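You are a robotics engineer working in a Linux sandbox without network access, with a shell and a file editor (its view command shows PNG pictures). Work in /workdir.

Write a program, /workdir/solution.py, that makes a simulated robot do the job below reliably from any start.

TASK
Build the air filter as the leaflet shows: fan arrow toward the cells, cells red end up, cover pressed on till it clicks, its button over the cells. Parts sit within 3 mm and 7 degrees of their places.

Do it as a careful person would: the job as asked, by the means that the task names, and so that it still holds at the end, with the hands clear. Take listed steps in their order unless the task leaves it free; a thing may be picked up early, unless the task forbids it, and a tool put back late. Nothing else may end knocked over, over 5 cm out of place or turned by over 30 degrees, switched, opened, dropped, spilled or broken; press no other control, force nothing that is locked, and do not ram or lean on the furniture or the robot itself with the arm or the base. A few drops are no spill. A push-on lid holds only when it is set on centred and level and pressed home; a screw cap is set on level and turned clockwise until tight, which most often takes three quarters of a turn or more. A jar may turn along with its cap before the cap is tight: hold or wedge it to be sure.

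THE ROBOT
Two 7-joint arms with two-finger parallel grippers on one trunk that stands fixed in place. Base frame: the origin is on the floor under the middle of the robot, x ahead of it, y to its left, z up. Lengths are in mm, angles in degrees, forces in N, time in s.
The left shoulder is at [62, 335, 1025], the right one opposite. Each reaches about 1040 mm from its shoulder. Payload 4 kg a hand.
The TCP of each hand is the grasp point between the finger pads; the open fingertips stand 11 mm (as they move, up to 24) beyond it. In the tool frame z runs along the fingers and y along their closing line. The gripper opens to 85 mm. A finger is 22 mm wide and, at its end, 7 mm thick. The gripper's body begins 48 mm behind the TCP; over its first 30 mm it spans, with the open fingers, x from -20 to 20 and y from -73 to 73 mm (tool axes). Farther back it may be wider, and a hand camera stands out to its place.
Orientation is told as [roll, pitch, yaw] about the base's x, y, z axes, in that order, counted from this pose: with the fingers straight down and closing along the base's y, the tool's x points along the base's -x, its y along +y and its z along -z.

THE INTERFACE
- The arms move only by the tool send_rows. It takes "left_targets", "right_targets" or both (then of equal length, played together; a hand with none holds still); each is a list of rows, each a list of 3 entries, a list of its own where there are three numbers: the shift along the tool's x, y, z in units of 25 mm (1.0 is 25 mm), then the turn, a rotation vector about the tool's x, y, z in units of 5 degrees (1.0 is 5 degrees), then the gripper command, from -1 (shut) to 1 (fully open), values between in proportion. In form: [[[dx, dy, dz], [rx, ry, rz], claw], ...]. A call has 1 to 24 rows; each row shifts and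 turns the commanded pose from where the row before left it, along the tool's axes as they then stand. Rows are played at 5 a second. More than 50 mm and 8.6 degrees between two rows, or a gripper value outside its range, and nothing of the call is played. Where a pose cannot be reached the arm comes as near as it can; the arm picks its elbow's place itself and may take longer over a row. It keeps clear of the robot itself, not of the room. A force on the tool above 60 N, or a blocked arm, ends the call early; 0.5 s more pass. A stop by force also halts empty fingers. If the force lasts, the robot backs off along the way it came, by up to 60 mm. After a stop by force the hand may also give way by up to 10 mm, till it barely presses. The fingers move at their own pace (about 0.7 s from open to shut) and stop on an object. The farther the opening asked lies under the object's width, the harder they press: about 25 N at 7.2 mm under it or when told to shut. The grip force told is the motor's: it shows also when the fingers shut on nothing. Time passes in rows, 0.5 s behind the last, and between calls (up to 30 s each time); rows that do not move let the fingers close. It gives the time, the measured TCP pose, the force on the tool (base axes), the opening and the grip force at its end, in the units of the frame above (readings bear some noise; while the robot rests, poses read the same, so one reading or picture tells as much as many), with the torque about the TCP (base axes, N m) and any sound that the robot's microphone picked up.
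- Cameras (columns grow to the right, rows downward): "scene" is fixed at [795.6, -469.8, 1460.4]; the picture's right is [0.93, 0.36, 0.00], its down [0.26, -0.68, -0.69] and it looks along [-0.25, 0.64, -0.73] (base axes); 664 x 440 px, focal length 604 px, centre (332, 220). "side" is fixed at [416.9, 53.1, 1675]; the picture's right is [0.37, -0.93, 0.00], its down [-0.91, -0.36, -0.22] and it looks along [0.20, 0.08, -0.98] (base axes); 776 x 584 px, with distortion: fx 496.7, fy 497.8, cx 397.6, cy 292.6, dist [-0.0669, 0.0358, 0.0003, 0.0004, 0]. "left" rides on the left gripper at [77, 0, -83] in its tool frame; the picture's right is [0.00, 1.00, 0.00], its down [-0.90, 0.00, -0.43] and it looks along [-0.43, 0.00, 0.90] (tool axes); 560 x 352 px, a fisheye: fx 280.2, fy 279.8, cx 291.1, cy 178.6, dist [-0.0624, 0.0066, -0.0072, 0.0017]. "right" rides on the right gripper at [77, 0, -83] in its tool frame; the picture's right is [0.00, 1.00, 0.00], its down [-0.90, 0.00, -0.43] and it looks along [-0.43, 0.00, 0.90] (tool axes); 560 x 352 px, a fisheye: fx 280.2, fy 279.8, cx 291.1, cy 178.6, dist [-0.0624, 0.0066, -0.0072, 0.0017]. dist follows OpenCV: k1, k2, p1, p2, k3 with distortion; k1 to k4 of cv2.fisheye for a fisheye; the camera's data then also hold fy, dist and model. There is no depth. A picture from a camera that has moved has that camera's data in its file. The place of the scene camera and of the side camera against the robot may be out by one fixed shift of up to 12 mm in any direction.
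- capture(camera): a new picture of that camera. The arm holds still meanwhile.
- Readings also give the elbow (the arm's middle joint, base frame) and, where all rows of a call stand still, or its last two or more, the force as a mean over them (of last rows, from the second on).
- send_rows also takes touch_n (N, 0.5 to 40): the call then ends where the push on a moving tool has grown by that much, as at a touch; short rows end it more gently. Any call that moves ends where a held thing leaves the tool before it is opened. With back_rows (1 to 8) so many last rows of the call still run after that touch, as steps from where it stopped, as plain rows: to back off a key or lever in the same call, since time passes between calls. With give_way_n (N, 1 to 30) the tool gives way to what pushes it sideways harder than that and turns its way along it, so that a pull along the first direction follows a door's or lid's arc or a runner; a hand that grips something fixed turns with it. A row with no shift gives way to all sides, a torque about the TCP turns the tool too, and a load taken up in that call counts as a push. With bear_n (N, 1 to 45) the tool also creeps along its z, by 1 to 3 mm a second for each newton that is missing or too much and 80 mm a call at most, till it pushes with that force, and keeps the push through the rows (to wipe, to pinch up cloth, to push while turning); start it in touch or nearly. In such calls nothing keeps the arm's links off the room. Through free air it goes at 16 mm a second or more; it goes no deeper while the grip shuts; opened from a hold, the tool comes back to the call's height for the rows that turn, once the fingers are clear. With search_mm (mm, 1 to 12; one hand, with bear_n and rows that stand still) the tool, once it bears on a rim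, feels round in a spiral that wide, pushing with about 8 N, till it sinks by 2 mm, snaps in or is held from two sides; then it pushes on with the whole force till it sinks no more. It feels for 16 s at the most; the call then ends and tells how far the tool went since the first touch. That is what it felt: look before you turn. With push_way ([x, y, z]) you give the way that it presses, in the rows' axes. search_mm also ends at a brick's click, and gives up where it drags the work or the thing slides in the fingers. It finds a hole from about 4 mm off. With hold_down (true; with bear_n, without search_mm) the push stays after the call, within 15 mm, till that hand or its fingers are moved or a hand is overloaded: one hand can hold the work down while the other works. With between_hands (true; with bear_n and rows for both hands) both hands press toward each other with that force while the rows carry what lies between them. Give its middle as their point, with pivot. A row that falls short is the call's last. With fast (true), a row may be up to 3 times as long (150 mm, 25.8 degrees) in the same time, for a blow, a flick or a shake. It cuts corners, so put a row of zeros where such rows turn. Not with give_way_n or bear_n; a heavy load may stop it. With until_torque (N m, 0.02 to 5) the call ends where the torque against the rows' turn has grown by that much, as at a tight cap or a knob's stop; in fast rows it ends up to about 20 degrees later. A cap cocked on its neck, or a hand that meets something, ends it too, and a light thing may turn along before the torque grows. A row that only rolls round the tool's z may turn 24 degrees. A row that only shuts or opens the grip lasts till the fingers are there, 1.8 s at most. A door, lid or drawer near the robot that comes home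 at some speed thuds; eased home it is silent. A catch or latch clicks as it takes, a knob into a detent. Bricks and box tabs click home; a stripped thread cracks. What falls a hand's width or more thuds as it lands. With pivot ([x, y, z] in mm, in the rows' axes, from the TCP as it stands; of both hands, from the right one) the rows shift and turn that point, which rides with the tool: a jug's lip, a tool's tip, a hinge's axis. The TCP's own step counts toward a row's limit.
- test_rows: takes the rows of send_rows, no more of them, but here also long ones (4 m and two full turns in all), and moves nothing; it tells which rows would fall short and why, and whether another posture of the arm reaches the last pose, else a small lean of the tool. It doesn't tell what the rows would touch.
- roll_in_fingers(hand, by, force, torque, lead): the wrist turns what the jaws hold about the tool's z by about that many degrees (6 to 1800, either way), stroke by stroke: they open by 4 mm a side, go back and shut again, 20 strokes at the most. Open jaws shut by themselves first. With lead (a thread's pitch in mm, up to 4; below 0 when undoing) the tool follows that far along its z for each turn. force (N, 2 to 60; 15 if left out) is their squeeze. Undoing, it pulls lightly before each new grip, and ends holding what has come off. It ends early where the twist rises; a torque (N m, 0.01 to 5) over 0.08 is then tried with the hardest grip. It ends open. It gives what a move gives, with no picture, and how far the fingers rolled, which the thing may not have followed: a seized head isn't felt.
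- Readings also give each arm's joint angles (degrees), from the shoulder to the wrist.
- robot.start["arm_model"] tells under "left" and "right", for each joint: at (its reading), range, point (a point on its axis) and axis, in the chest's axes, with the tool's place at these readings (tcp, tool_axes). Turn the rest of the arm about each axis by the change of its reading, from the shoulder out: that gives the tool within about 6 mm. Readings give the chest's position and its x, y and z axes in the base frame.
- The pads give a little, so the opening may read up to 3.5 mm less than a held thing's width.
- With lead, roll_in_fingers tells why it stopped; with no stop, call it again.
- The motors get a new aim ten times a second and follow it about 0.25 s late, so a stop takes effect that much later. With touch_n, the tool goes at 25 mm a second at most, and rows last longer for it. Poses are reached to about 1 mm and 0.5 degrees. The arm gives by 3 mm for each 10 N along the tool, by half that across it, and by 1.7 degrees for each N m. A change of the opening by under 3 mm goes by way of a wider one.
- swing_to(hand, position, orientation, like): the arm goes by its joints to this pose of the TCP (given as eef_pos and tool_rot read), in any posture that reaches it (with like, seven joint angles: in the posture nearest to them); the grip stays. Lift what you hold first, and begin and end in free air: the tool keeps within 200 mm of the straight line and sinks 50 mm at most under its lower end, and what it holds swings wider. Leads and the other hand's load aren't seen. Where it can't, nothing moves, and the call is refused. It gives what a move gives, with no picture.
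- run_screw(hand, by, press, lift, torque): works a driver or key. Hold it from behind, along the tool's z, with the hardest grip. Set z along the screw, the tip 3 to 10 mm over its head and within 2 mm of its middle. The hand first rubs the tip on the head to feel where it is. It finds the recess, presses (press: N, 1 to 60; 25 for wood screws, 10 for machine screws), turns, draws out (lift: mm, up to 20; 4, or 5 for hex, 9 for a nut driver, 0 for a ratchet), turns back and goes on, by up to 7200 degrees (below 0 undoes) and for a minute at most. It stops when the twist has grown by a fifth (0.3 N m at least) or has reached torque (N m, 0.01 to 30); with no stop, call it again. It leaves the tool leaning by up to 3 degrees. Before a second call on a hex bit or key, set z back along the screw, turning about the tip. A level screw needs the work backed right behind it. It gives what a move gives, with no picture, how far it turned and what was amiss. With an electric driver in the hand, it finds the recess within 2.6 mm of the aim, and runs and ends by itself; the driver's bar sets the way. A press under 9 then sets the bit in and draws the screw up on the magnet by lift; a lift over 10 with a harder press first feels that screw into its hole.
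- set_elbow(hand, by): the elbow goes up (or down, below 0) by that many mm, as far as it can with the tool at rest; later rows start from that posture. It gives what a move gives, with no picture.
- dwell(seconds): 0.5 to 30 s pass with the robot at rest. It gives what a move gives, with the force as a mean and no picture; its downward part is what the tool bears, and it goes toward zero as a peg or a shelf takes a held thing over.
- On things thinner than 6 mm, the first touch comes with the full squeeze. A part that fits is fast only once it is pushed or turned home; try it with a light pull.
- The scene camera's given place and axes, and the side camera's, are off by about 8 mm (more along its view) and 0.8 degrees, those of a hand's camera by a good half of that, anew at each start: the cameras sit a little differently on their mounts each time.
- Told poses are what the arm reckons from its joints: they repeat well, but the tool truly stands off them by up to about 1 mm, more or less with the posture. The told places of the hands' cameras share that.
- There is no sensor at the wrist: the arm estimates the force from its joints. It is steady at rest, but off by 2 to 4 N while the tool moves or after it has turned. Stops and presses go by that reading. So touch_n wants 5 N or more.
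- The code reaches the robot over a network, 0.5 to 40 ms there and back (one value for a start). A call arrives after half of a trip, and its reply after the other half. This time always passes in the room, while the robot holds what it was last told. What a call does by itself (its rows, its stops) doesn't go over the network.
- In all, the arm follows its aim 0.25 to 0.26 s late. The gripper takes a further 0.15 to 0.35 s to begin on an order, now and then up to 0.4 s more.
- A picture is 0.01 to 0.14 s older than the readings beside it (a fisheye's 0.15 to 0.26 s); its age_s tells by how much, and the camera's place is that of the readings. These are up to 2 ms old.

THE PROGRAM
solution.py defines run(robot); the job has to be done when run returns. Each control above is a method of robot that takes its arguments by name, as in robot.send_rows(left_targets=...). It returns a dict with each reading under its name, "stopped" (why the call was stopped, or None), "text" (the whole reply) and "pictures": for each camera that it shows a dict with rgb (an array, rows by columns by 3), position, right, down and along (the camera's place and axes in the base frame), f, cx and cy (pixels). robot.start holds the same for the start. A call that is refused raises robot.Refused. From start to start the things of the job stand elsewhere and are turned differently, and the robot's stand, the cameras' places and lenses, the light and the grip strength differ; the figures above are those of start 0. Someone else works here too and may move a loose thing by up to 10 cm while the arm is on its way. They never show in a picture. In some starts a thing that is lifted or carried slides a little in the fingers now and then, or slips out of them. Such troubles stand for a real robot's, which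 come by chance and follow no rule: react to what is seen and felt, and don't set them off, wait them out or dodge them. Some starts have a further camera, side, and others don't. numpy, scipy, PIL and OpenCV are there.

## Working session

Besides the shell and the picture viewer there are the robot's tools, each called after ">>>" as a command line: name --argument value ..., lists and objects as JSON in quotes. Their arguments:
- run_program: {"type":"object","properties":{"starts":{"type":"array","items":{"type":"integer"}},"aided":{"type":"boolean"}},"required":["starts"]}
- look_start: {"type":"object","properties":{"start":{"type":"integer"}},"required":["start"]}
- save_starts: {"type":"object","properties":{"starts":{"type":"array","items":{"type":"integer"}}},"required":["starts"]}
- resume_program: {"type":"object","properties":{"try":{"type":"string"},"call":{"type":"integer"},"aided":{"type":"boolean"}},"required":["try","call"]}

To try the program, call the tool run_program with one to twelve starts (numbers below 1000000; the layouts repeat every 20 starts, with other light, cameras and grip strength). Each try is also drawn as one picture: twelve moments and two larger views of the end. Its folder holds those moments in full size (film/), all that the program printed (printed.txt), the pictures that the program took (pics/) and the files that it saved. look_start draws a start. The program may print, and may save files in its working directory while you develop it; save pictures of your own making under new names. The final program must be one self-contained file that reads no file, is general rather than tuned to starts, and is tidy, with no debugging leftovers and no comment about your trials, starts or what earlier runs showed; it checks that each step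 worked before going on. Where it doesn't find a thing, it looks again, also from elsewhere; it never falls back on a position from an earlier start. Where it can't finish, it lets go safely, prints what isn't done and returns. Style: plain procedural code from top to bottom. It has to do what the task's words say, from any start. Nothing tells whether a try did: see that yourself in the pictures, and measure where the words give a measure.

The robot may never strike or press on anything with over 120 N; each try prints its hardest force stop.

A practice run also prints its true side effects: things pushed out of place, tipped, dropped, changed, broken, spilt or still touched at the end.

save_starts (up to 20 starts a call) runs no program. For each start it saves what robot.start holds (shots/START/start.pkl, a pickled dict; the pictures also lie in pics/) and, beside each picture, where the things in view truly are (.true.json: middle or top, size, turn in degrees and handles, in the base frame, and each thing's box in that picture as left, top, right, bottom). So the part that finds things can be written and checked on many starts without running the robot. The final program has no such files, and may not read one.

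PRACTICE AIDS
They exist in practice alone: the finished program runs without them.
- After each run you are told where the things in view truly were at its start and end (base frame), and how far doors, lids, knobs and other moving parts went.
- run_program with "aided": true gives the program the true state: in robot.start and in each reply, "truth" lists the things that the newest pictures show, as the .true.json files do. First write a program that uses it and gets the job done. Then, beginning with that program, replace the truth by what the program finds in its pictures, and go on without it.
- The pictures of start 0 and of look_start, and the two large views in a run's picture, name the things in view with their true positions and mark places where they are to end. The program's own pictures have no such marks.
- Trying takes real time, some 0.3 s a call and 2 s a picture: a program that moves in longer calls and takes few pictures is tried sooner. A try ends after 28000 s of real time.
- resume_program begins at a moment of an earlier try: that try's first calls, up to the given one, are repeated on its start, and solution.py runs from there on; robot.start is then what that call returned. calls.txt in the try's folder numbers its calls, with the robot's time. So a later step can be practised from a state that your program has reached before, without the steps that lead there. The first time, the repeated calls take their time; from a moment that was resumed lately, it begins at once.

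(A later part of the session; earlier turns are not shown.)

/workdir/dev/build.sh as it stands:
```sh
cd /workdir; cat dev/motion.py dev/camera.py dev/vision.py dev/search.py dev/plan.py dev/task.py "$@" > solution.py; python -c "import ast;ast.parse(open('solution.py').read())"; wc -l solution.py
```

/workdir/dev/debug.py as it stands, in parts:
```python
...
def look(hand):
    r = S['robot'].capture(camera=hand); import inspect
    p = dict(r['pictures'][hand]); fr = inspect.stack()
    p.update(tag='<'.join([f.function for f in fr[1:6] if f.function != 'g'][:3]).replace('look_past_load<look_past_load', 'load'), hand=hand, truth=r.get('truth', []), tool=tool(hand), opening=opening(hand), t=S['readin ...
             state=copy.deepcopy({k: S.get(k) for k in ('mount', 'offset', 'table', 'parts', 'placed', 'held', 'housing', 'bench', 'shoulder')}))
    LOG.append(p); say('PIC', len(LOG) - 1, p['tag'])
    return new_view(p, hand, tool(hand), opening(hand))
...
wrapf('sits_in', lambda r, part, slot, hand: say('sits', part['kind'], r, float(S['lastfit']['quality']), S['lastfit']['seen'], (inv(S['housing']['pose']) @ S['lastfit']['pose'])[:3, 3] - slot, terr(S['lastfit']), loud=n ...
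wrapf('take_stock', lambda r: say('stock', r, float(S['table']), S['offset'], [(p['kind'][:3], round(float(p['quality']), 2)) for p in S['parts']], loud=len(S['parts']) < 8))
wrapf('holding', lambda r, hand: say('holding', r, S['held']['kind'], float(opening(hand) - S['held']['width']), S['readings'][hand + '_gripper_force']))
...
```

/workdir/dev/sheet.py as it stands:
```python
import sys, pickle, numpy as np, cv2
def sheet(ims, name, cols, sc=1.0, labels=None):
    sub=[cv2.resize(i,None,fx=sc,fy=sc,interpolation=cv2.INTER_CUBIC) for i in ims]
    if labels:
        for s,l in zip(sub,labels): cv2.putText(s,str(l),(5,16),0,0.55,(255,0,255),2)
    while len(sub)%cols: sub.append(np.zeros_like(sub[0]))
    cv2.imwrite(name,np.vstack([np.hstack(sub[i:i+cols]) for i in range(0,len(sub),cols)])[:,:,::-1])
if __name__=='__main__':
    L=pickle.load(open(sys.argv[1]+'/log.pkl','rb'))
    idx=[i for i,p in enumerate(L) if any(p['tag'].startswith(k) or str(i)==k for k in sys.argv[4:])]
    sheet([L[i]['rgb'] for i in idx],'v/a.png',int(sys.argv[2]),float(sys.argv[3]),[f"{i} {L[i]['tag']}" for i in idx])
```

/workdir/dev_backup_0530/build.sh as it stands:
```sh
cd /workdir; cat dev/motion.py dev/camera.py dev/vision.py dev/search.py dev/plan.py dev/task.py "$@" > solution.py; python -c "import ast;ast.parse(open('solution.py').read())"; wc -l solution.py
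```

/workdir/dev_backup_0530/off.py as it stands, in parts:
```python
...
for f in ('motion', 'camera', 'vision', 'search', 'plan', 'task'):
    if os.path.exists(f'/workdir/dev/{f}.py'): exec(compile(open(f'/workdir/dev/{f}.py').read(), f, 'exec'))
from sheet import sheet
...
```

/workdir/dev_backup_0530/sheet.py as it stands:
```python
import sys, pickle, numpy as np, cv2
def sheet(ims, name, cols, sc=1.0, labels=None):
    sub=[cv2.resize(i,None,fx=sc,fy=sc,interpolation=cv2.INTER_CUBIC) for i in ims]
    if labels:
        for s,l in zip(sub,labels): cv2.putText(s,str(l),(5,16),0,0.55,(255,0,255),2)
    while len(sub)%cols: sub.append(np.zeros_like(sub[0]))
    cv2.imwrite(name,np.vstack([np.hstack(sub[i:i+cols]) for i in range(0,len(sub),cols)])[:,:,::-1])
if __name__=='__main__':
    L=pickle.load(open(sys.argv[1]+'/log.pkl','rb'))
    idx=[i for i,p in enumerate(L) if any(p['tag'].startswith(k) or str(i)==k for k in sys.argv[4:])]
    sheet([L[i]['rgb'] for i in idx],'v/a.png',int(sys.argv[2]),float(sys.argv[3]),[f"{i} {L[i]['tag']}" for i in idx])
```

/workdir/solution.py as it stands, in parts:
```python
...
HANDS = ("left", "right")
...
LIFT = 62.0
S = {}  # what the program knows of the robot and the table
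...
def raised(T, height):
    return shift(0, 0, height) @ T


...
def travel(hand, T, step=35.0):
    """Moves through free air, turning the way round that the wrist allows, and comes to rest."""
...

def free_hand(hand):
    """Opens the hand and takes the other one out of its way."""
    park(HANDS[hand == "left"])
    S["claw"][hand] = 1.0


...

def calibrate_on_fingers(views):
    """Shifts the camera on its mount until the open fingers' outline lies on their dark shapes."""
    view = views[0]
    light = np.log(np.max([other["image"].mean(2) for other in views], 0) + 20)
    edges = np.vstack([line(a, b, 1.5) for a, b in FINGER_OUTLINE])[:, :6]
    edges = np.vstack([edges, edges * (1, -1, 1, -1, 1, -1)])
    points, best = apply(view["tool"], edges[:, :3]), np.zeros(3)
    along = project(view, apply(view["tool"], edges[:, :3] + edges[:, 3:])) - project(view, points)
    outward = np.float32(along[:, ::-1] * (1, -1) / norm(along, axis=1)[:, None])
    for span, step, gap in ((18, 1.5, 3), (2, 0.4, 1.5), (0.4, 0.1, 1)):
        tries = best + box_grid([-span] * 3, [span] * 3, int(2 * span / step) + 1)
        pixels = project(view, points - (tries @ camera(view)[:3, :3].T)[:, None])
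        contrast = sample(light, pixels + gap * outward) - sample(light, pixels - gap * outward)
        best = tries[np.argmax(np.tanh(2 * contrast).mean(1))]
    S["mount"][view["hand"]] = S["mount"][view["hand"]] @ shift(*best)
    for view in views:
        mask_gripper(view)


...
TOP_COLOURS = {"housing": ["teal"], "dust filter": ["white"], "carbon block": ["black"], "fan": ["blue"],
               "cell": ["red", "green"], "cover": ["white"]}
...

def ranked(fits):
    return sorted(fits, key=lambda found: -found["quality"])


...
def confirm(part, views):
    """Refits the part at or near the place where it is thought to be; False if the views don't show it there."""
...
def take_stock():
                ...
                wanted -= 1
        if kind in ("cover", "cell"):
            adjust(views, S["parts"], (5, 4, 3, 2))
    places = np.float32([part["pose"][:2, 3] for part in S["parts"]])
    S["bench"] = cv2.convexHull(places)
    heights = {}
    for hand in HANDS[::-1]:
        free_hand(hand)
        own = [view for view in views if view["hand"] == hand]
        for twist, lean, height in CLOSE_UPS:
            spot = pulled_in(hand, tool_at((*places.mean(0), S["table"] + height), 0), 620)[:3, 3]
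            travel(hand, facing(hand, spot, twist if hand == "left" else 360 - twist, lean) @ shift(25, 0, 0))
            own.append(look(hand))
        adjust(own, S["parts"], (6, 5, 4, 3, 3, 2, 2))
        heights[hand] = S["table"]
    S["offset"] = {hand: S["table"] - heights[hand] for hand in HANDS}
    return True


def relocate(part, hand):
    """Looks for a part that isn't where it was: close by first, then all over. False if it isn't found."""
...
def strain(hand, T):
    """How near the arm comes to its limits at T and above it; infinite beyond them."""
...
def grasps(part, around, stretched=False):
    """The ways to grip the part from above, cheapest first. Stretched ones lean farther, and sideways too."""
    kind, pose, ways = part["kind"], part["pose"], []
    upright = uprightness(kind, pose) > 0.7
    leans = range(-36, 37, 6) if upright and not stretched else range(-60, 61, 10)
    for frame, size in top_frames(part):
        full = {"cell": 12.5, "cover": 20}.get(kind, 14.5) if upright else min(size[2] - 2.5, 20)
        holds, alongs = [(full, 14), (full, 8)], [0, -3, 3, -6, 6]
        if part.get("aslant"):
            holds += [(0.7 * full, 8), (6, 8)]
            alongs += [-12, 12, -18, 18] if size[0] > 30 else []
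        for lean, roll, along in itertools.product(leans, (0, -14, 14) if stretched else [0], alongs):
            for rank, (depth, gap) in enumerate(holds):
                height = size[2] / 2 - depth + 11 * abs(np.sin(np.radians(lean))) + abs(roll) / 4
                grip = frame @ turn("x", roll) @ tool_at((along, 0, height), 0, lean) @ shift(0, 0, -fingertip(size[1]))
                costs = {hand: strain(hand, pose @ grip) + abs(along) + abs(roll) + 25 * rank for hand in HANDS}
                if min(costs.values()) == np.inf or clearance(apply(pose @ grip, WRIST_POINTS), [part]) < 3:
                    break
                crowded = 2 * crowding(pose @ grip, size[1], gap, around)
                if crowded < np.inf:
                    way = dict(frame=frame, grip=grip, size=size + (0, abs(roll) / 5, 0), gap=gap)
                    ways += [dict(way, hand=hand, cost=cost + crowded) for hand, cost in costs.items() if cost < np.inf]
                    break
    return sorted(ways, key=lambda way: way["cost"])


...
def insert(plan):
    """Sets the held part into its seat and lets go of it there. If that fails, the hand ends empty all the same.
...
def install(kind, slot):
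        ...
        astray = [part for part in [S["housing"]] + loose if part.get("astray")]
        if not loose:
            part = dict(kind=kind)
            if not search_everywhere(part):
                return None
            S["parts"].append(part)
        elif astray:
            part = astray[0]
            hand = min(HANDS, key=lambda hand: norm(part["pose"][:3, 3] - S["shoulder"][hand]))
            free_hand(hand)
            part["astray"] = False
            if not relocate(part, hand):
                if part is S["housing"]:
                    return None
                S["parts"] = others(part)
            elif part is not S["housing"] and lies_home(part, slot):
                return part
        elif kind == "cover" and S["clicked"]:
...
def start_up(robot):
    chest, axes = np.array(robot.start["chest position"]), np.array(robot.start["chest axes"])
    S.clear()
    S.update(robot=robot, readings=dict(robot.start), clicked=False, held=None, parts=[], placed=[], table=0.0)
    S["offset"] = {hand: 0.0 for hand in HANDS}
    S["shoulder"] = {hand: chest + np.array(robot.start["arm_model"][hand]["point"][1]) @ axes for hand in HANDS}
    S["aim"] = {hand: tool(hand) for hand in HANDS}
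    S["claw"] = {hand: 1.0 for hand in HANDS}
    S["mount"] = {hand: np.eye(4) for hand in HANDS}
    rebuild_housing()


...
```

```bash
cd /workdir && cp solution.py dev/final_025.py; awk 'NR>=50' runs/025_start1112/calls.txt | awk '{printf "%s:%s%s ", $1,$2,($4=="capture"?"C":"")}'; echo; ls runs/025_start1112/pics | grep png | tail -n +25 | tr '\n' ' '; python - <<'EOF'
import sys,glob
sys.path.insert(0,'dev')
from sheet import sheet
from PIL import Image
import numpy as np
fs=sorted(glob.glob('runs/025_start1112/pics/*.png'))[24:40]
sheet([np.array(Image.open(f).convert('RGB')) for f in fs],'v/a.png',4,0.8,[f.split('/')[-1] for f in fs])
EOF
```

```text
50:137.1 51:137.1C 52:141.9 53:141.9C 54:147.3 55:150.2 56:150.3C 57:156.2 58:157.5 59:157.6C 60:162.1 61:162.2C 62:179.6 63:181.3 64:181.3C 65:184.5 66:184.5C 67:188.3 68:188.3C 69:192.1 70:192.1C 71:195.7 72:195.7C 73:199.5 74:202.4 75:202.4C 76:205.6 77:205.6C 78:209.4 79:209.4C 80:213.2 81:213.2C 82:216.8 83:216.8C 84:223.3 85:228.3 86:228.3C 87:233.4 88:233.5C 89:238.1 90:238.1C 91:242.7 92:242.7C 93:248.1 94:250.8 95:250.8C 96:256.7 97:258.0 98:258.0C 99:262.8 100:262.8C 101:278.4 102:278.4C 103:279.8 104:282.9 105:283.8 106:284.8 107:285.9 108:286.8 109:286.9C 110:289.2 111:290.6 112:294.3 113:294.4C 114:296.9 115:299.5 116:300.8 117:303.2 118:305.0 119:305.0C 120:311.5 121:312.2 122:312.3C 123:316.9 124:316.9C 125:321.7 126:321.7C 127:327.1 128:329.8 129:329.9C 130:335.7 131:337.0 132:337.1C 133:341.6 134:341.6C 135:359.8 136:359.9C 137:361.2 138:364.4 139:365.3 140:366.2 141:368.1 142:369.1 143:369.1C 144:371.4 145:372.8 146:377.1 147:377.2C 148:379.9 149:382.4 150:383.5 151:385.9 152:391.7 153:391.8C 154:395.4 155:395.5C 156:400.0 157:400.1C 158:405.4 159:408.1 160:408.2C 161:414.1 162:415.4 163:415.4C 164:420.0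 165:420.0C 166:437.6 167:442.9 168:442.9C 169:450.2 170:452.1 171:452.1C 172:456.7 173:456.7C 174:462.1 175:464.8 176:464.9C 177:470.6 178:472.0 179:472.0C 180:476.8 181:476.8C 182:494.5 183:494.6C 184:498.3 185:498.4C 186:503.1 187:503.2C 188:508.5 189:511.3 190:511.3C 191:517.1 192:518.5 193:518.5C 194:523.3 195:523.3C 196:539.3 197:540.4 198:540.5C 199:542.2 200:545.4 
061_left.png 063_left.png 066_left.png 068_left.png 072_left.png 076_left.png 078_left.png 082_left.png 084_left.png 086_left.png 089_left.png 091_left.png 095_right.png 097_right.png 099_right.png 102_right.png 104_right.png 108_left.png 110_left.png 112_left.png 115_left.png 118_left.png 122_left.png 124_left.png 127_left.png 134_left.png 139_left.png 145_left.png 149_left.png 151_left.png 153_left.png 157_left.png 160_left.png 162_left.png 165_left.png 172_left.png 176_left.png 183_left.png 185_left.png 188_left.png 191_left.png 194_left.png 196_left.png 200_left.png 203_left.png 205_left.png 209_left.png 212_left.png 214_left.png 217_left.png 219_left.png 221_left.png 224_left.png 227_left.png 230_left.png 233_left.png 
```

View /workdir/v/a.png

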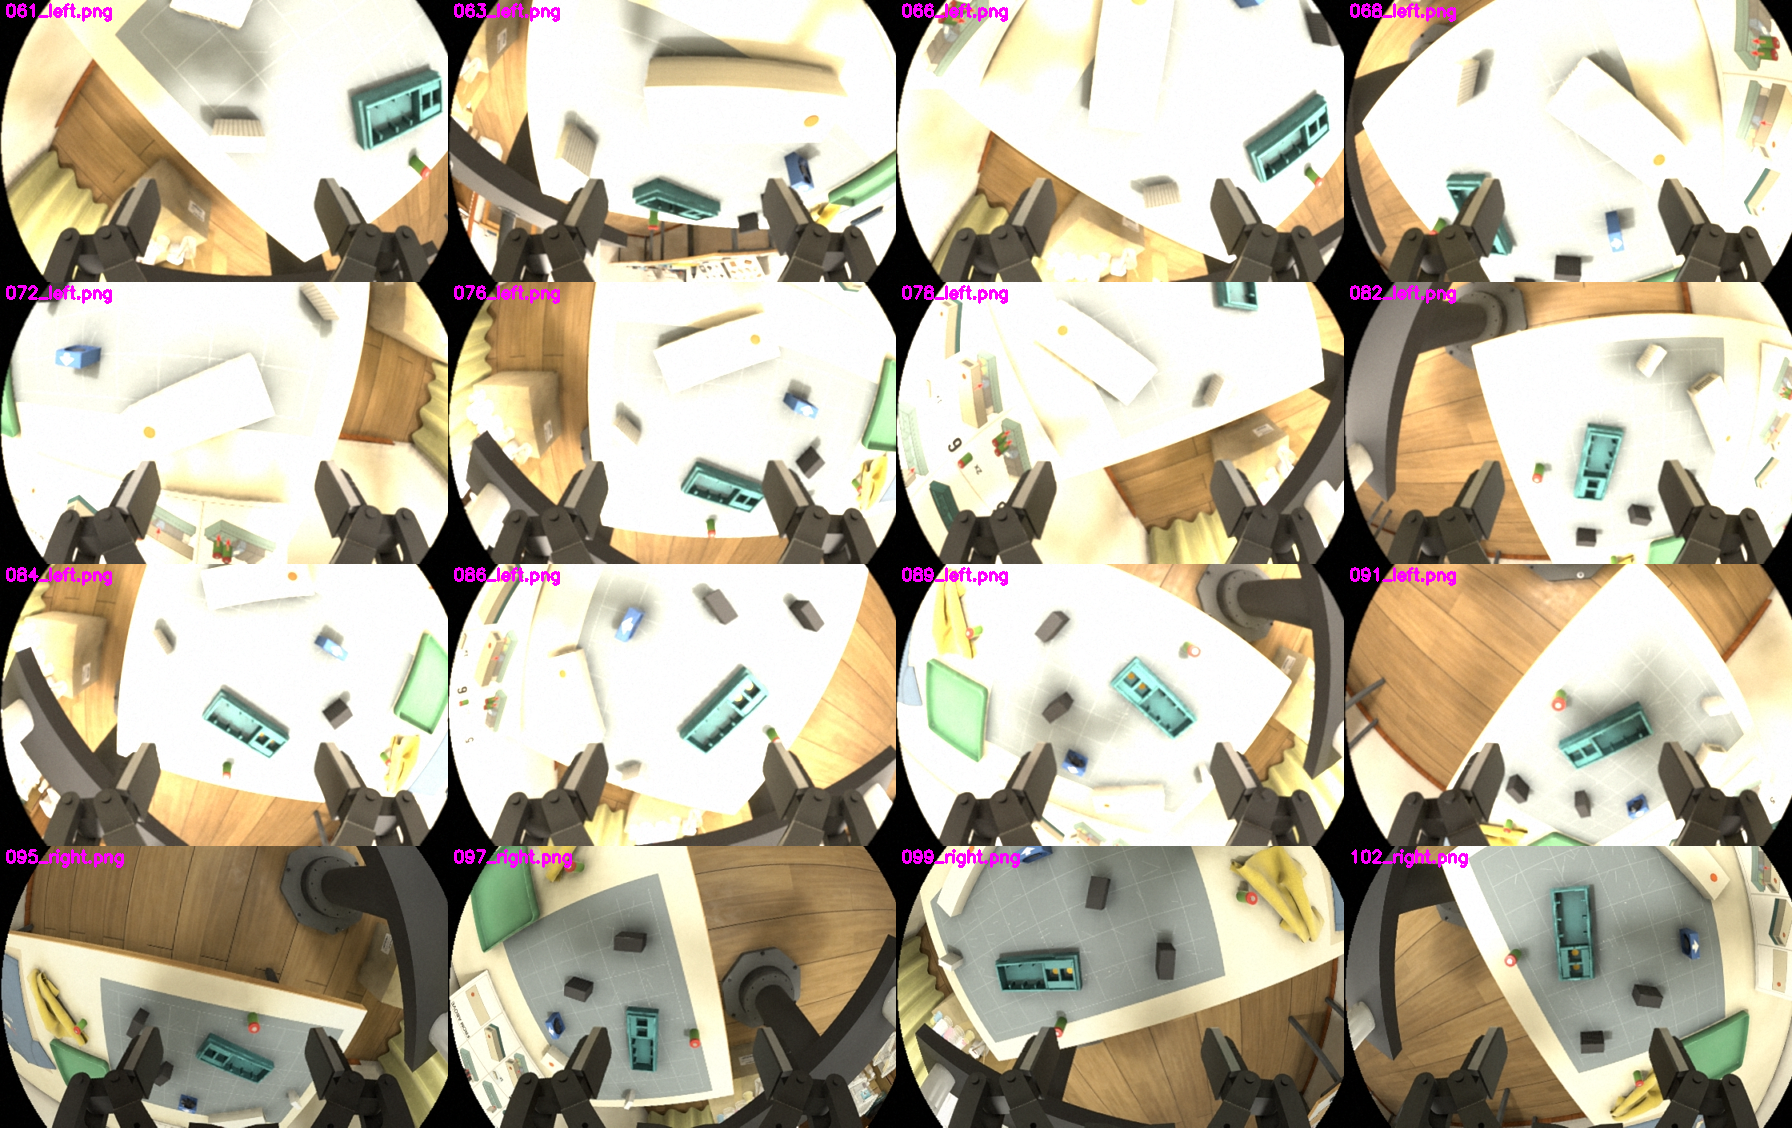

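```bash
cd /workdir && cat > dev/t49.py <<'EOF'
import glob,re,numpy as np
from PIL import Image
R={}
for run in sorted(glob.glob('runs/0*')):
    n=int(re.search(r'start(\d+)',run).group(1))
    for h in ('left','right'):
        fs=sorted(glob.glob(f'{run}/pics/*_{h}.png'))[1:6]
        if len(fs)<5 or (n,h) in R: continue
        g=np.array([np.array(Image.open(f).convert('RGB'))[20:220,120:440] for f in fs])
        R[n,h]=((g.min(-1)>245).mean(),np.median(g.mean(-1)))
print(len(R),len({k[0] for k in R}))
A=sorted(R.items(),key=lambda x:-x[1][1])
print('brightest',[(k,round(v[0],2),round(v[1])) for k,v in A[:14]])
print('darkest',[(k,round(v[0],2),round(v[1])) for k,v in A[-8:]])
print(np.percentile([v[1] for v in R.values()],[5,25,50,75,95]))
for c in ('scene','side'):
    X=[]
    for f in glob.glob(f'runs/0*/pics/000_{c}.png')+glob.glob(f'shots/*/pics/000_{c}.png'):
        g=np.array(Image.open(f).convert('RGB')); X.append((round((g.min(-1)>245).mean(),2),round(np.median(g.mean(-1))),f.split('/')[1]))
    X.sort(key=lambda x:-x[1]); print(c,len(X),X[:5],X[-3:])
EOF
python dev/t49.py | sed 's/np.float64//g'; ls shots | wc -l; python - <<'EOF'
import sys,glob
sys.path.insert(0,'dev')
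from PIL import Image
import numpy as np
for f in sorted(glob.glob('runs/025_start1112/pics/*.png'))[:16]:
    g=np.array(Image.open(f).convert('RGB')); print(f[-14:],round((g.min(-1)>245).mean(),2),np.median(g.mean(-1)).round(),end='; ')
EOF
```

```text
218 109
brightest [((1112, 'left'), (0.49), 251), ((409, 'left'), (0.1), 184), ((28, 'left'), (0.08), 178), ((1111, 'left'), (0.1), 177), ((219, 'right'), (0.11), 172), ((109, 'left'), (0.06), 171), ((214, 'left'), (0.08), 163), ((42, 'left'), (0.03), 162), ((218, 'left'), (0.01), 162), ((30, 'left'), (0.05), 162), ((47, 'left'), (0.0), 161), ((714, 'left'), (0.04), 161), ((546, 'left'), (0.02), 160), ((6, 'left'), (0.02), 160)]
darkest [((207, 'right'), (0.0), 100), ((630, 'left'), (0.0), 100), ((103, 'left'), (0.0), 98), ((217, 'right'), (0.0), 98), ((12, 'right'), (0.0), 96), ((525, 'right'), (0.0), 96), ((8, 'right'), (0.0), 95), ((1115, 'left'), (0.0), 94)]
[103.13333333 118.33333333 130.5        143.         160.71666667]
scene 168 [((0.03), 168, '011_start14'), ((0.03), 168, '14'), ((0.01), 159, '23'), ((0.09), 158, '022_start218'), ((0.07), 157, '015_start55')] [((0.0), 90, '025_start1119'), ((0.0), 87, '018_start103'), ((0.0), 86, '021_start209')]
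side 168 [((0.07), 162, '008_start0'), ((0.07), 162, '002_start0'), ((0.07), 162, '003_start0'), ((0.07), 162, '010_start0'), ((0.07), 162, '004_start0')] [((0.0), 79, '012_start5'), ((0.0), 79, '013_start5'), ((0.0), 79, '5')]
28
s/000_left.png 0.21 210.0; /000_right.png 0.01 117.0; /000_scene.png 0.01 143.0; s/000_side.png 0.01 109.0; s/005_left.png 0.36 214.0; s/008_left.png 0.35 226.0; s/010_left.png 0.37 244.0; s/013_left.png 0.33 230.0; s/015_left.png 0.25 204.0; /021_right.png 0.0 103.0; /024_right.png 0.0 130.0; /026_right.png 0.02 148.0; /029_right.png 0.0 121.0; /031_right.png 0.03 124.0; /034_right.png 0.0 123.0; /036_right.png 0.04 124.0; 
```

>>> save_starts --starts '[2000,2001,2002,2003,2004,2005,2006,2007,2008,2009,2010,2011,2012,2013,2014,2015,2016,2017,2018,2019]'

```text
shots/2000: start.pkl, pics/000_scene.true.json, pics/000_right.true.json, pics/000_left.true.json, pics/000_side.true.json
shots/2001: start.pkl, pics/000_scene.true.json, pics/000_right.true.json, pics/000_left.true.json, pics/000_side.true.json
shots/2002: start.pkl, pics/000_scene.true.json, pics/000_right.true.json, pics/000_left.true.json, pics/000_side.true.json
shots/2003: start.pkl, pics/000_scene.true.json, pics/000_right.true.json, pics/000_left.true.json, pics/000_side.true.json
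shots/2004: start.pkl, pics/000_scene.true.json, pics/000_right.true.json, pics/000_left.true.json, pics/000_side.true.json
shots/2005: start.pkl, pics/000_scene.true.json, pics/000_right.true.json, pics/000_left.true.json, pics/000_side.true.json
shots/2006: start.pkl, pics/000_scene.true.json, pics/000_right.true.json, pics/000_left.true.json, pics/000_side.true.json
shots/2007: start.pkl, pics/000_scene.true.json, pics/000_right.true.json, pics/000_left.true.json, pics/000_side.true.json
shots/2008: start.pkl, pics/000_scene.true.json, pics/000_right.true.json, pics/000_left.true.json, pics/000_side.true.json
shots/2009: start.pkl, pics/000_scene.true.json, pics/000_right.true.json, pics/000_left.true.json, pics/000_side.true.json
shots/2010: start.pkl, pics/000_scene.true.json, pics/000_right.true.json, pics/000_left.true.json, pics/000_side.true.json
shots/2011: start.pkl, pics/000_scene.true.json, pics/000_right.true.json, pics/000_left.true.json, pics/000_side.true.json
shots/2012: start.pkl, pics/000_scene.true.json, pics/000_right.true.json, pics/000_left.true.json, pics/000_side.true.json
shots/2013: start.pkl, pics/000_scene.true.json, pics/000_right.true.json, pics/000_left.true.json, pics/000_side.true.json
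shots/2014: start.pkl, pics/000_scene.true.json, pics/000_right.true.json, pics/000_left.true.json, pics/000_side.true.json
shots/2015: start.pkl, pics/000_scene.true.json, pics/000_right.true.json, pics/000_left.true.json, pics/000_side.true.json
shots/2016: start.pkl, pics/000_scene.true.json, pics/000_right.true.json, pics/000_left.true.json, pics/000_side.true.json
shots/2017: start.pkl, pics/000_scene.true.json, pics/000_right.true.json, pics/000_left.true.json, pics/000_side.true.json
shots/2018: start.pkl, pics/000_scene.true.json, pics/000_right.true.json, pics/000_left.true.json, pics/000_side.true.json
shots/2019: start.pkl, pics/000_scene.true.json, pics/000_right.true.json, pics/000_left.true.json, pics/000_side.true.json
```

>>> save_starts --starts '[2032,2052,2072,2092,2112,2132,2152,2172,2192,2212,2031,2051,2071,2091,2111,2029,2049,2069,2089,2109]'

```text
shots/2032: start.pkl, pics/000_scene.true.json, pics/000_right.true.json, pics/000_left.true.json, pics/000_side.true.json
shots/2052: start.pkl, pics/000_scene.true.json, pics/000_right.true.json, pics/000_left.true.json, pics/000_side.true.json
shots/2072: start.pkl, pics/000_scene.true.json, pics/000_right.true.json, pics/000_left.true.json, pics/000_side.true.json
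shots/2092: start.pkl, pics/000_scene.true.json, pics/000_right.true.json, pics/000_left.true.json, pics/000_side.true.json
shots/2112: start.pkl, pics/000_scene.true.json, pics/000_right.true.json, pics/000_left.true.json, pics/000_side.true.json
shots/2132: start.pkl, pics/000_scene.true.json, pics/000_right.true.json, pics/000_left.true.json, pics/000_side.true.json
shots/2152: start.pkl, pics/000_scene.true.json, pics/000_right.true.json, pics/000_left.true.json, pics/000_side.true.json
shots/2172: start.pkl, pics/000_scene.true.json, pics/000_right.true.json, pics/000_left.true.json, pics/000_side.true.json
shots/2192: start.pkl, pics/000_scene.true.json, pics/000_right.true.json, pics/000_left.true.json, pics/000_side.true.json
shots/2212: start.pkl, pics/000_scene.true.json, pics/000_right.true.json, pics/000_left.true.json, pics/000_side.true.json
shots/2031: start.pkl, pics/000_scene.true.json, pics/000_right.true.json, pics/000_left.true.json, pics/000_side.true.json
shots/2051: start.pkl, pics/000_scene.true.json, pics/000_right.true.json, pics/000_left.true.json, pics/000_side.true.json
shots/2071: start.pkl, pics/000_scene.true.json, pics/000_right.true.json, pics/000_left.true.json, pics/000_side.true.json
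shots/2091: start.pkl, pics/000_scene.true.json, pics/000_right.true.json, pics/000_left.true.json, pics/000_side.true.json
shots/2111: start.pkl, pics/000_scene.true.json, pics/000_right.true.json, pics/000_left.true.json, pics/000_side.true.json
shots/2029: start.pkl, pics/000_scene.true.json, pics/000_right.true.json, pics/000_left.true.json, pics/000_side.true.json
shots/2049: start.pkl, pics/000_scene.true.json, pics/000_right.true.json, pics/000_left.true.json, pics/000_side.true.json
shots/2069: start.pkl, pics/000_scene.true.json, pics/000_right.true.json, pics/000_left.true.json, pics/000_side.true.json
shots/2089: start.pkl, pics/000_scene.true.json, pics/000_right.true.json, pics/000_left.true.json, pics/000_side.true.json
shots/2109: start.pkl, pics/000_scene.true.json, pics/000_right.true.json, pics/000_left.true.json, pics/000_side.true.json
```

```bash
cd /workdir && md5sum solution.py dev/final_025.py && python - <<'EOF'
import glob,re,numpy as np
from PIL import Image
R={}
for d in sorted(glob.glob('shots/*')+glob.glob('runs/0*')):
    n=int(re.search(r'(\d+)$',d).group(1))
    for h in ('left','right'):
        f=f'{d}/pics/000_{h}.png'
        if (n,h) in R or '020_' in d: continue
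        try: g=np.array(Image.open(f).convert('RGB'))[20:220,120:440]
        except FileNotFoundError: continue
        R[n,h]=(round(float((g.min(-1)>245).mean()),2),int(np.median(g.mean(-1))))
print(len(R),len({k[0] for k in R}))
A=sorted(R.items(),key=lambda x:-x[1][0]); print('most clipped',A[:12])
A=sorted(R.items(),key=lambda x:-x[1][1]); print('brightest',A[:10]); print('darkest',A[-8:])
print('layout 12 left',[(k[0],v) for k,v in R.items() if k[0]%20==12 and k[1]=='left'])
EOF
```

```text
c7c4f4a3159f20c5ce4a402c4120bbc1  solution.py
c7c4f4a3159f20c5ce4a402c4120bbc1  dev/final_025.py
316 158
most clipped [((1112, 'left'), (0.25, 222)), ((23, 'left'), (0.15, 186)), ((409, 'left'), (0.13, 185)), ((1111, 'left'), (0.12, 187)), ((2112, 'left'), (0.12, 184)), ((214, 'left'), (0.11, 174)), ((219, 'left'), (0.11, 171)), ((31, 'left'), (0.09, 161)), ((35, 'left'), (0.09, 142)), ((24, 'left'), (0.08, 154)), ((11, 'left'), (0.08, 150)), ((54, 'right'), (0.08, 136))]
brightest [((1112, 'left'), (0.25, 222)), ((1111, 'left'), (0.12, 187)), ((23, 'left'), (0.15, 186)), ((409, 'left'), (0.13, 185)), ((2112, 'left'), (0.12, 184)), ((35, 'right'), (0.0, 174)), ((214, 'left'), (0.11, 174)), ((6, 'left'), (0.04, 172)), ((219, 'left'), (0.11, 171)), ((218, 'left'), (0.03, 169))]
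darkest [((209, 'right'), (0.0, 83)), ((210, 'right'), (0.0, 83)), ((2014, 'right'), (0.0, 83)), ((56, 'right'), (0.0, 80)), ((362, 'right'), (0.0, 79)), ((8, 'right'), (0.0, 78)), ((217, 'right'), (0.0, 76)), ((2015, 'left'), (0.0, 74))]
layout 12 left [(12, (0.0, 113)), (52, (0.0, 121)), (212, (0.06, 164)), (672, (0.0, 138)), (1112, (0.25, 222)), (2012, (0.0, 153)), (2032, (0.0, 121)), (2052, (0.0, 129)), (2072, (0.0, 137)), (2092, (0.0, 134)), (2112, (0.12, 184)), (2132, (0.0, 139)), (2152, (0.0, 138)), (2172, (0.01, 151)), (2192, (0.0, 126)), (2212, (0.0, 117)), (5012, (0.0, 133))]
```

```bash
cd /workdir && python - <<'EOF'
def sub(f, old, new, n=1):
    path=f'dev/{f}.py'
    s=open(path).read()
    assert s.count(old)==n,(path,old,s.count(old))
    open(path,'w').write(s.replace(old,new))
sub('camera','''def calibrate_on_fingers(views):''','''def glare(views):
    """The share of the views that is overexposed."""
    return np.mean([(view["image"].min(2) > 245)[view["clear"] > 0].mean() for view in views])


def calibrate_on_fingers(views):''')
sub('search','''def ranked(fits):''','''def eye_for(kind, hand):
    """The hand that looks at such a part for this one: an overexposed camera loses white parts against the mat."""
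    other = HANDS[hand == "left"]
    return other if TOP_COLOURS[kind] == ["white"] and S["glare"][hand] > S["glare"][other] + 0.15 else hand


def ranked(fits):''')
sub('search','''        own = [view for view in views if view["hand"] == hand]
''','''        own = [view for view in views if view["hand"] == hand]
        S["glare"][hand] = glare(own)
''')
sub('plan','''    leans = range(-36, 37, 6) if upright and not stretched else range(-60, 61, 10)
''','''    leans = range(-36, 37, 6) if upright and not stretched else range(-60, 61, 10)
    blind = {hand: 100 * (eye_for(kind, hand) != hand) for hand in HANDS}
''')
sub('plan','''                costs = {hand: strain(hand, pose @ grip) + abs(along) + abs(roll) + 25 * rank for hand in HANDS}
''','''                awkward = abs(along) + abs(roll) + 25 * rank
                costs = {hand: strain(hand, pose @ grip) + awkward + blind[hand] for hand in HANDS}
''')
sub('task','''    free_hand(hand)
    planned = part["pose"] @ grip
    travel(hand, raised(planned, LIFT))
    if not confirm(part, [look(hand)]):
''','''    planned, eye = part["pose"] @ grip, eye_for(part["kind"], hand)
    free_hand(eye)
    seen = eye != hand and relocate(part, eye)
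    free_hand(hand)
    travel(hand, raised(planned, LIFT))
    if not (seen or confirm(part, [look(hand)])):
''')
sub('task','''            hand = min(HANDS, key=lambda hand: norm(part["pose"][:3, 3] - S["shoulder"][hand]))
''','''            hand = eye_for(part["kind"], min(HANDS, key=lambda hand: norm(part["pose"][:3, 3] - S["shoulder"][hand])))
''')
sub('task','''    S["offset"] = {hand: 0.0 for hand in HANDS}
''','''    S["offset"] = {hand: 0.0 for hand in HANDS}
    S["glare"] = {hand: 0.0 for hand in HANDS}
''')
s=open('dev/debug.py').read()
s=s.replace("'bench', 'shoulder')","'bench', 'shoulder', 'glare')").replace("loud=len(S['parts']) < 8))","{h: round(float(g), 2) for h, g in S['glare'].items()}, loud=len(S['parts']) < 8 or max(S['glare'].values()) > 0.1))")
open('dev/debug.py','w').write(s)
EOF
sh dev/build.sh && awk 'length>120{print FNR": "length}' solution.py; sh dev/build.sh dev/debug.py
```

```text
1317 solution.py
1384 solution.py
```

>>> run_program --starts '[1112,2112,23]' --aided true

```text
start 1112: the program ran to its end; ended at 905 s after 403 calls; force stops 0; side effects: none; picture: runs/028_start1112/film.png
truly, at the start (base frame, mm): filter housing middle [556.0, 63.0, 743.0], turned -63.0 degrees; dust filter middle [507.0, 242.0, 750.0], turned -177.0 degrees; carbon block middle [701.0, 20.0, 750.0], turned -76.0 degrees; carbon block middle [657.0, -97.0, 750.0], turned 115.0 degrees; filter fan middle [724.0, 128.0, 750.0], turned 37.0 degrees; battery cell middle [486.0, -1.0, 748.0], turned 147.0 degrees; battery cell middle [794.0, -157.0, 748.0], turned 145.0 degrees; filter cover middle [667.0, 255.0, 745.0], turned -16.0 degrees; air filter leaflet middle [878.0, 346.0, 863.0], turned -46.0 degrees
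truly, at the end (base frame, mm): filter housing middle [556.0, 64.0, 743.0], turned -63.0 degrees; dust filter middle [530.0, 115.0, 754.0], turned 117.0 degrees; carbon block middle [550.0, 75.0, 754.0], turned 117.0 degrees; carbon block middle [540.0, 96.0, 754.0], turned 117.0 degrees; filter fan middle [560.0, 56.0, 754.0], turned -63.0 degrees; battery cell middle [569.0, 37.0, 752.0], turned 54.0 degrees; battery cell middle [580.0, 16.0, 752.0], turned 60.0 degrees; filter cover middle [556.0, 64.0, 764.0], turned -63.0 degrees
122 stock True 730.31 {'left': np.float64(0.0), 'right': np.float64(0.6099246317185134)} [('hou', 0.63), ('car', 0.59), ('car', 0.57), ('fan', 0.31), ('cel', 0.51), ('cel', 0.45), ('dus', 0.47)] {'lef
156 LOST [-72. -67.]
172 RELOCATE dust filter True 0.74 [448.94 105.4  736.31] [-1.  0.  0.]  err [-0.1  0.4  0.3] tilt 90
172 plan dust filter ('right', ('tip', 90), 131, 40)
209 LOST [-122.   26.]
227 RELOCATE dust filter True 0.69 [533.69 176.98 736.31] [-1.  0.  0.]  err [ 0.7 -0.   0.3] tilt 90
227 plan dust filter ('right', ('tip', -90), 142, 40)
388 pick fan False 84.9 0.1
388 plan fan ('left', ('tip', 0), 3, 0)
413 plan fan ('right', ('tip', 90), 127, 50)
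428 pick fan False 85.2 0.1
458 LOST [140. -17.]
458 pick fan False 48.0 0.0
479 RELOCATE fan True 0.69 [603.41 -67.33 750.31] [0. 0. 1.]  err [ 0.4 -0.3  0.3] tilt 0
639 SEARCH cover True
672 RELOCATE cover True 0.78 [667.39 255.24 745.81] [0. 0. 1.]  err [0.4 0.2 0.8] tilt 0
691 pick cover False 68.1 0.0
714 RELOCATE cover True 0.86 [623.63 220.24 745.81] [0. 0. 1.]  err [0.6 0.2 0.8] tilt 0
735 RELOCATE cover True 0.86 [623.51 220.13 745.81] [0. 0. 1.]  err [0.5 0.1 0.8] tilt 0
760 LOST [-0. 94.]
783 RELOCATE cover True 0.82 [635.93 126.96 745.81] [0. 0. 1.]  err [-0.1 -0.   0.8] tilt 0
804 RELOCATE cover True 0.85 [636.2  127.   745.81] [0. 0. 1.]  err [ 0.2 -0.   0.8] tilt 0
846 sits cover False 0.19 125 [0.25 0.69 0.54] err [1.3 0.4 0.6] tilt 0
883 RELOCATE cover True 0.84 [556.04  63.42 763.64] [-0.  0.  1.] ASLANT err [ 0.  -0.6 -0.4] tilt 0
The air filter is built.

start 2112: the program ran to its end; ended at 498 s after 256 calls; force stops 0; side effects: none; picture: runs/028_start2112/film.png
truly, at the start (base frame, mm): filter housing middle [556.0, 63.0, 743.0], turned -63.0 degrees; dust filter middle [507.0, 242.0, 750.0], turned -177.0 degrees; carbon block middle [701.0, 20.0, 750.0], turned -76.0 degrees; carbon block middle [657.0, -97.0, 750.0], turned 115.0 degrees; filter fan middle [724.0, 128.0, 750.0], turned 37.0 degrees; battery cell middle [486.0, -1.0, 748.0], turned 147.0 degrees; battery cell middle [794.0, -157.0, 748.0], turned 145.0 degrees; filter cover middle [667.0, 255.0, 745.0], turned -16.0 degrees; air filter leaflet middle [878.0, 346.0, 863.0], turned -46.0 degrees
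truly, at the end (base frame, mm): filter housing middle [556.0, 64.0, 743.0], turned -63.0 degrees; dust filter middle [531.0, 114.0, 754.0], turned 117.0 degrees; carbon block middle [551.0, 75.0, 754.0], turned -63.0 degrees; carbon block middle [540.0, 96.0, 754.0], turned 117.0 degrees; filter fan middle [560.0, 56.0, 754.0], turned -63.0 degrees; battery cell middle [569.0, 37.0, 752.0], turned 51.0 degrees; battery cell middle [580.0, 16.0, 752.0], turned 57.0 degrees; filter cover middle [556.0, 64.0, 764.0], turned -64.0 degrees
229 LOST [61. 94.]
246 RELOCATE carbon block True 0.85 [673.02  77.02 738.44] [-1.  0.  0.]  err [ 1.   1.  -1.6] tilt 90
246 plan carbon block ('left', ('tip', -90), 130, 50)
The air filter is built.

start 23: the program ran to its end; ended at 397 s after 202 calls; force stops 0; side effects: none; picture: runs/028_start23/film.png
truly, at the start (base frame, mm): filter housing middle [656.0, 140.0, 743.0], turned 26.0 degrees; dust filter middle [622.0, 244.0, 750.0], turned 169.0 degrees; carbon block middle [494.0, 26.0, 750.0], turned -94.0 degrees; carbon block middle [644.0, -22.0, 750.0], turned 17.0 degrees; filter fan middle [681.0, 36.0, 750.0], turned -167.0 degrees; battery cell middle [518.0, 81.0, 748.0], turned -179.0 degrees; battery cell middle [647.0, -178.0, 748.0], turned 44.0 degrees; filter cover middle [437.0, 121.0, 745.0], turned -135.0 degrees
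truly, at the end (base frame, mm): filter housing middle [655.0, 136.0, 743.0], turned 26.0 degrees; dust filter middle [605.0, 112.0, 754.0], turned -155.0 degrees; carbon block middle [623.0, 120.0, 754.0], turned -154.0 degrees; carbon block middle [644.0, 130.0, 754.0], turned 26.0 degrees; filter fan middle [663.0, 140.0, 754.0], turned 25.0 degrees; battery cell middle [682.0, 149.0, 752.0], turned -96.0 degrees; battery cell middle [703.0, 159.0, 752.0], turned 111.0 degrees; filter cover middle [655.0, 136.0, 764.0], turned 26.0 degrees
The air filter is built.
```

```bash
cd /workdir && sh dev/build.sh && cp solution.py dev/final_029.py && awk 'length>120{print FNR": "length}' solution.py; grep -cE "DEV|truth|pickle|open\(" solution.py; md5sum solution.py
```

```text
1317 solution.py
0
b69d6035a9e06ab43173327e1718129e  solution.py
```

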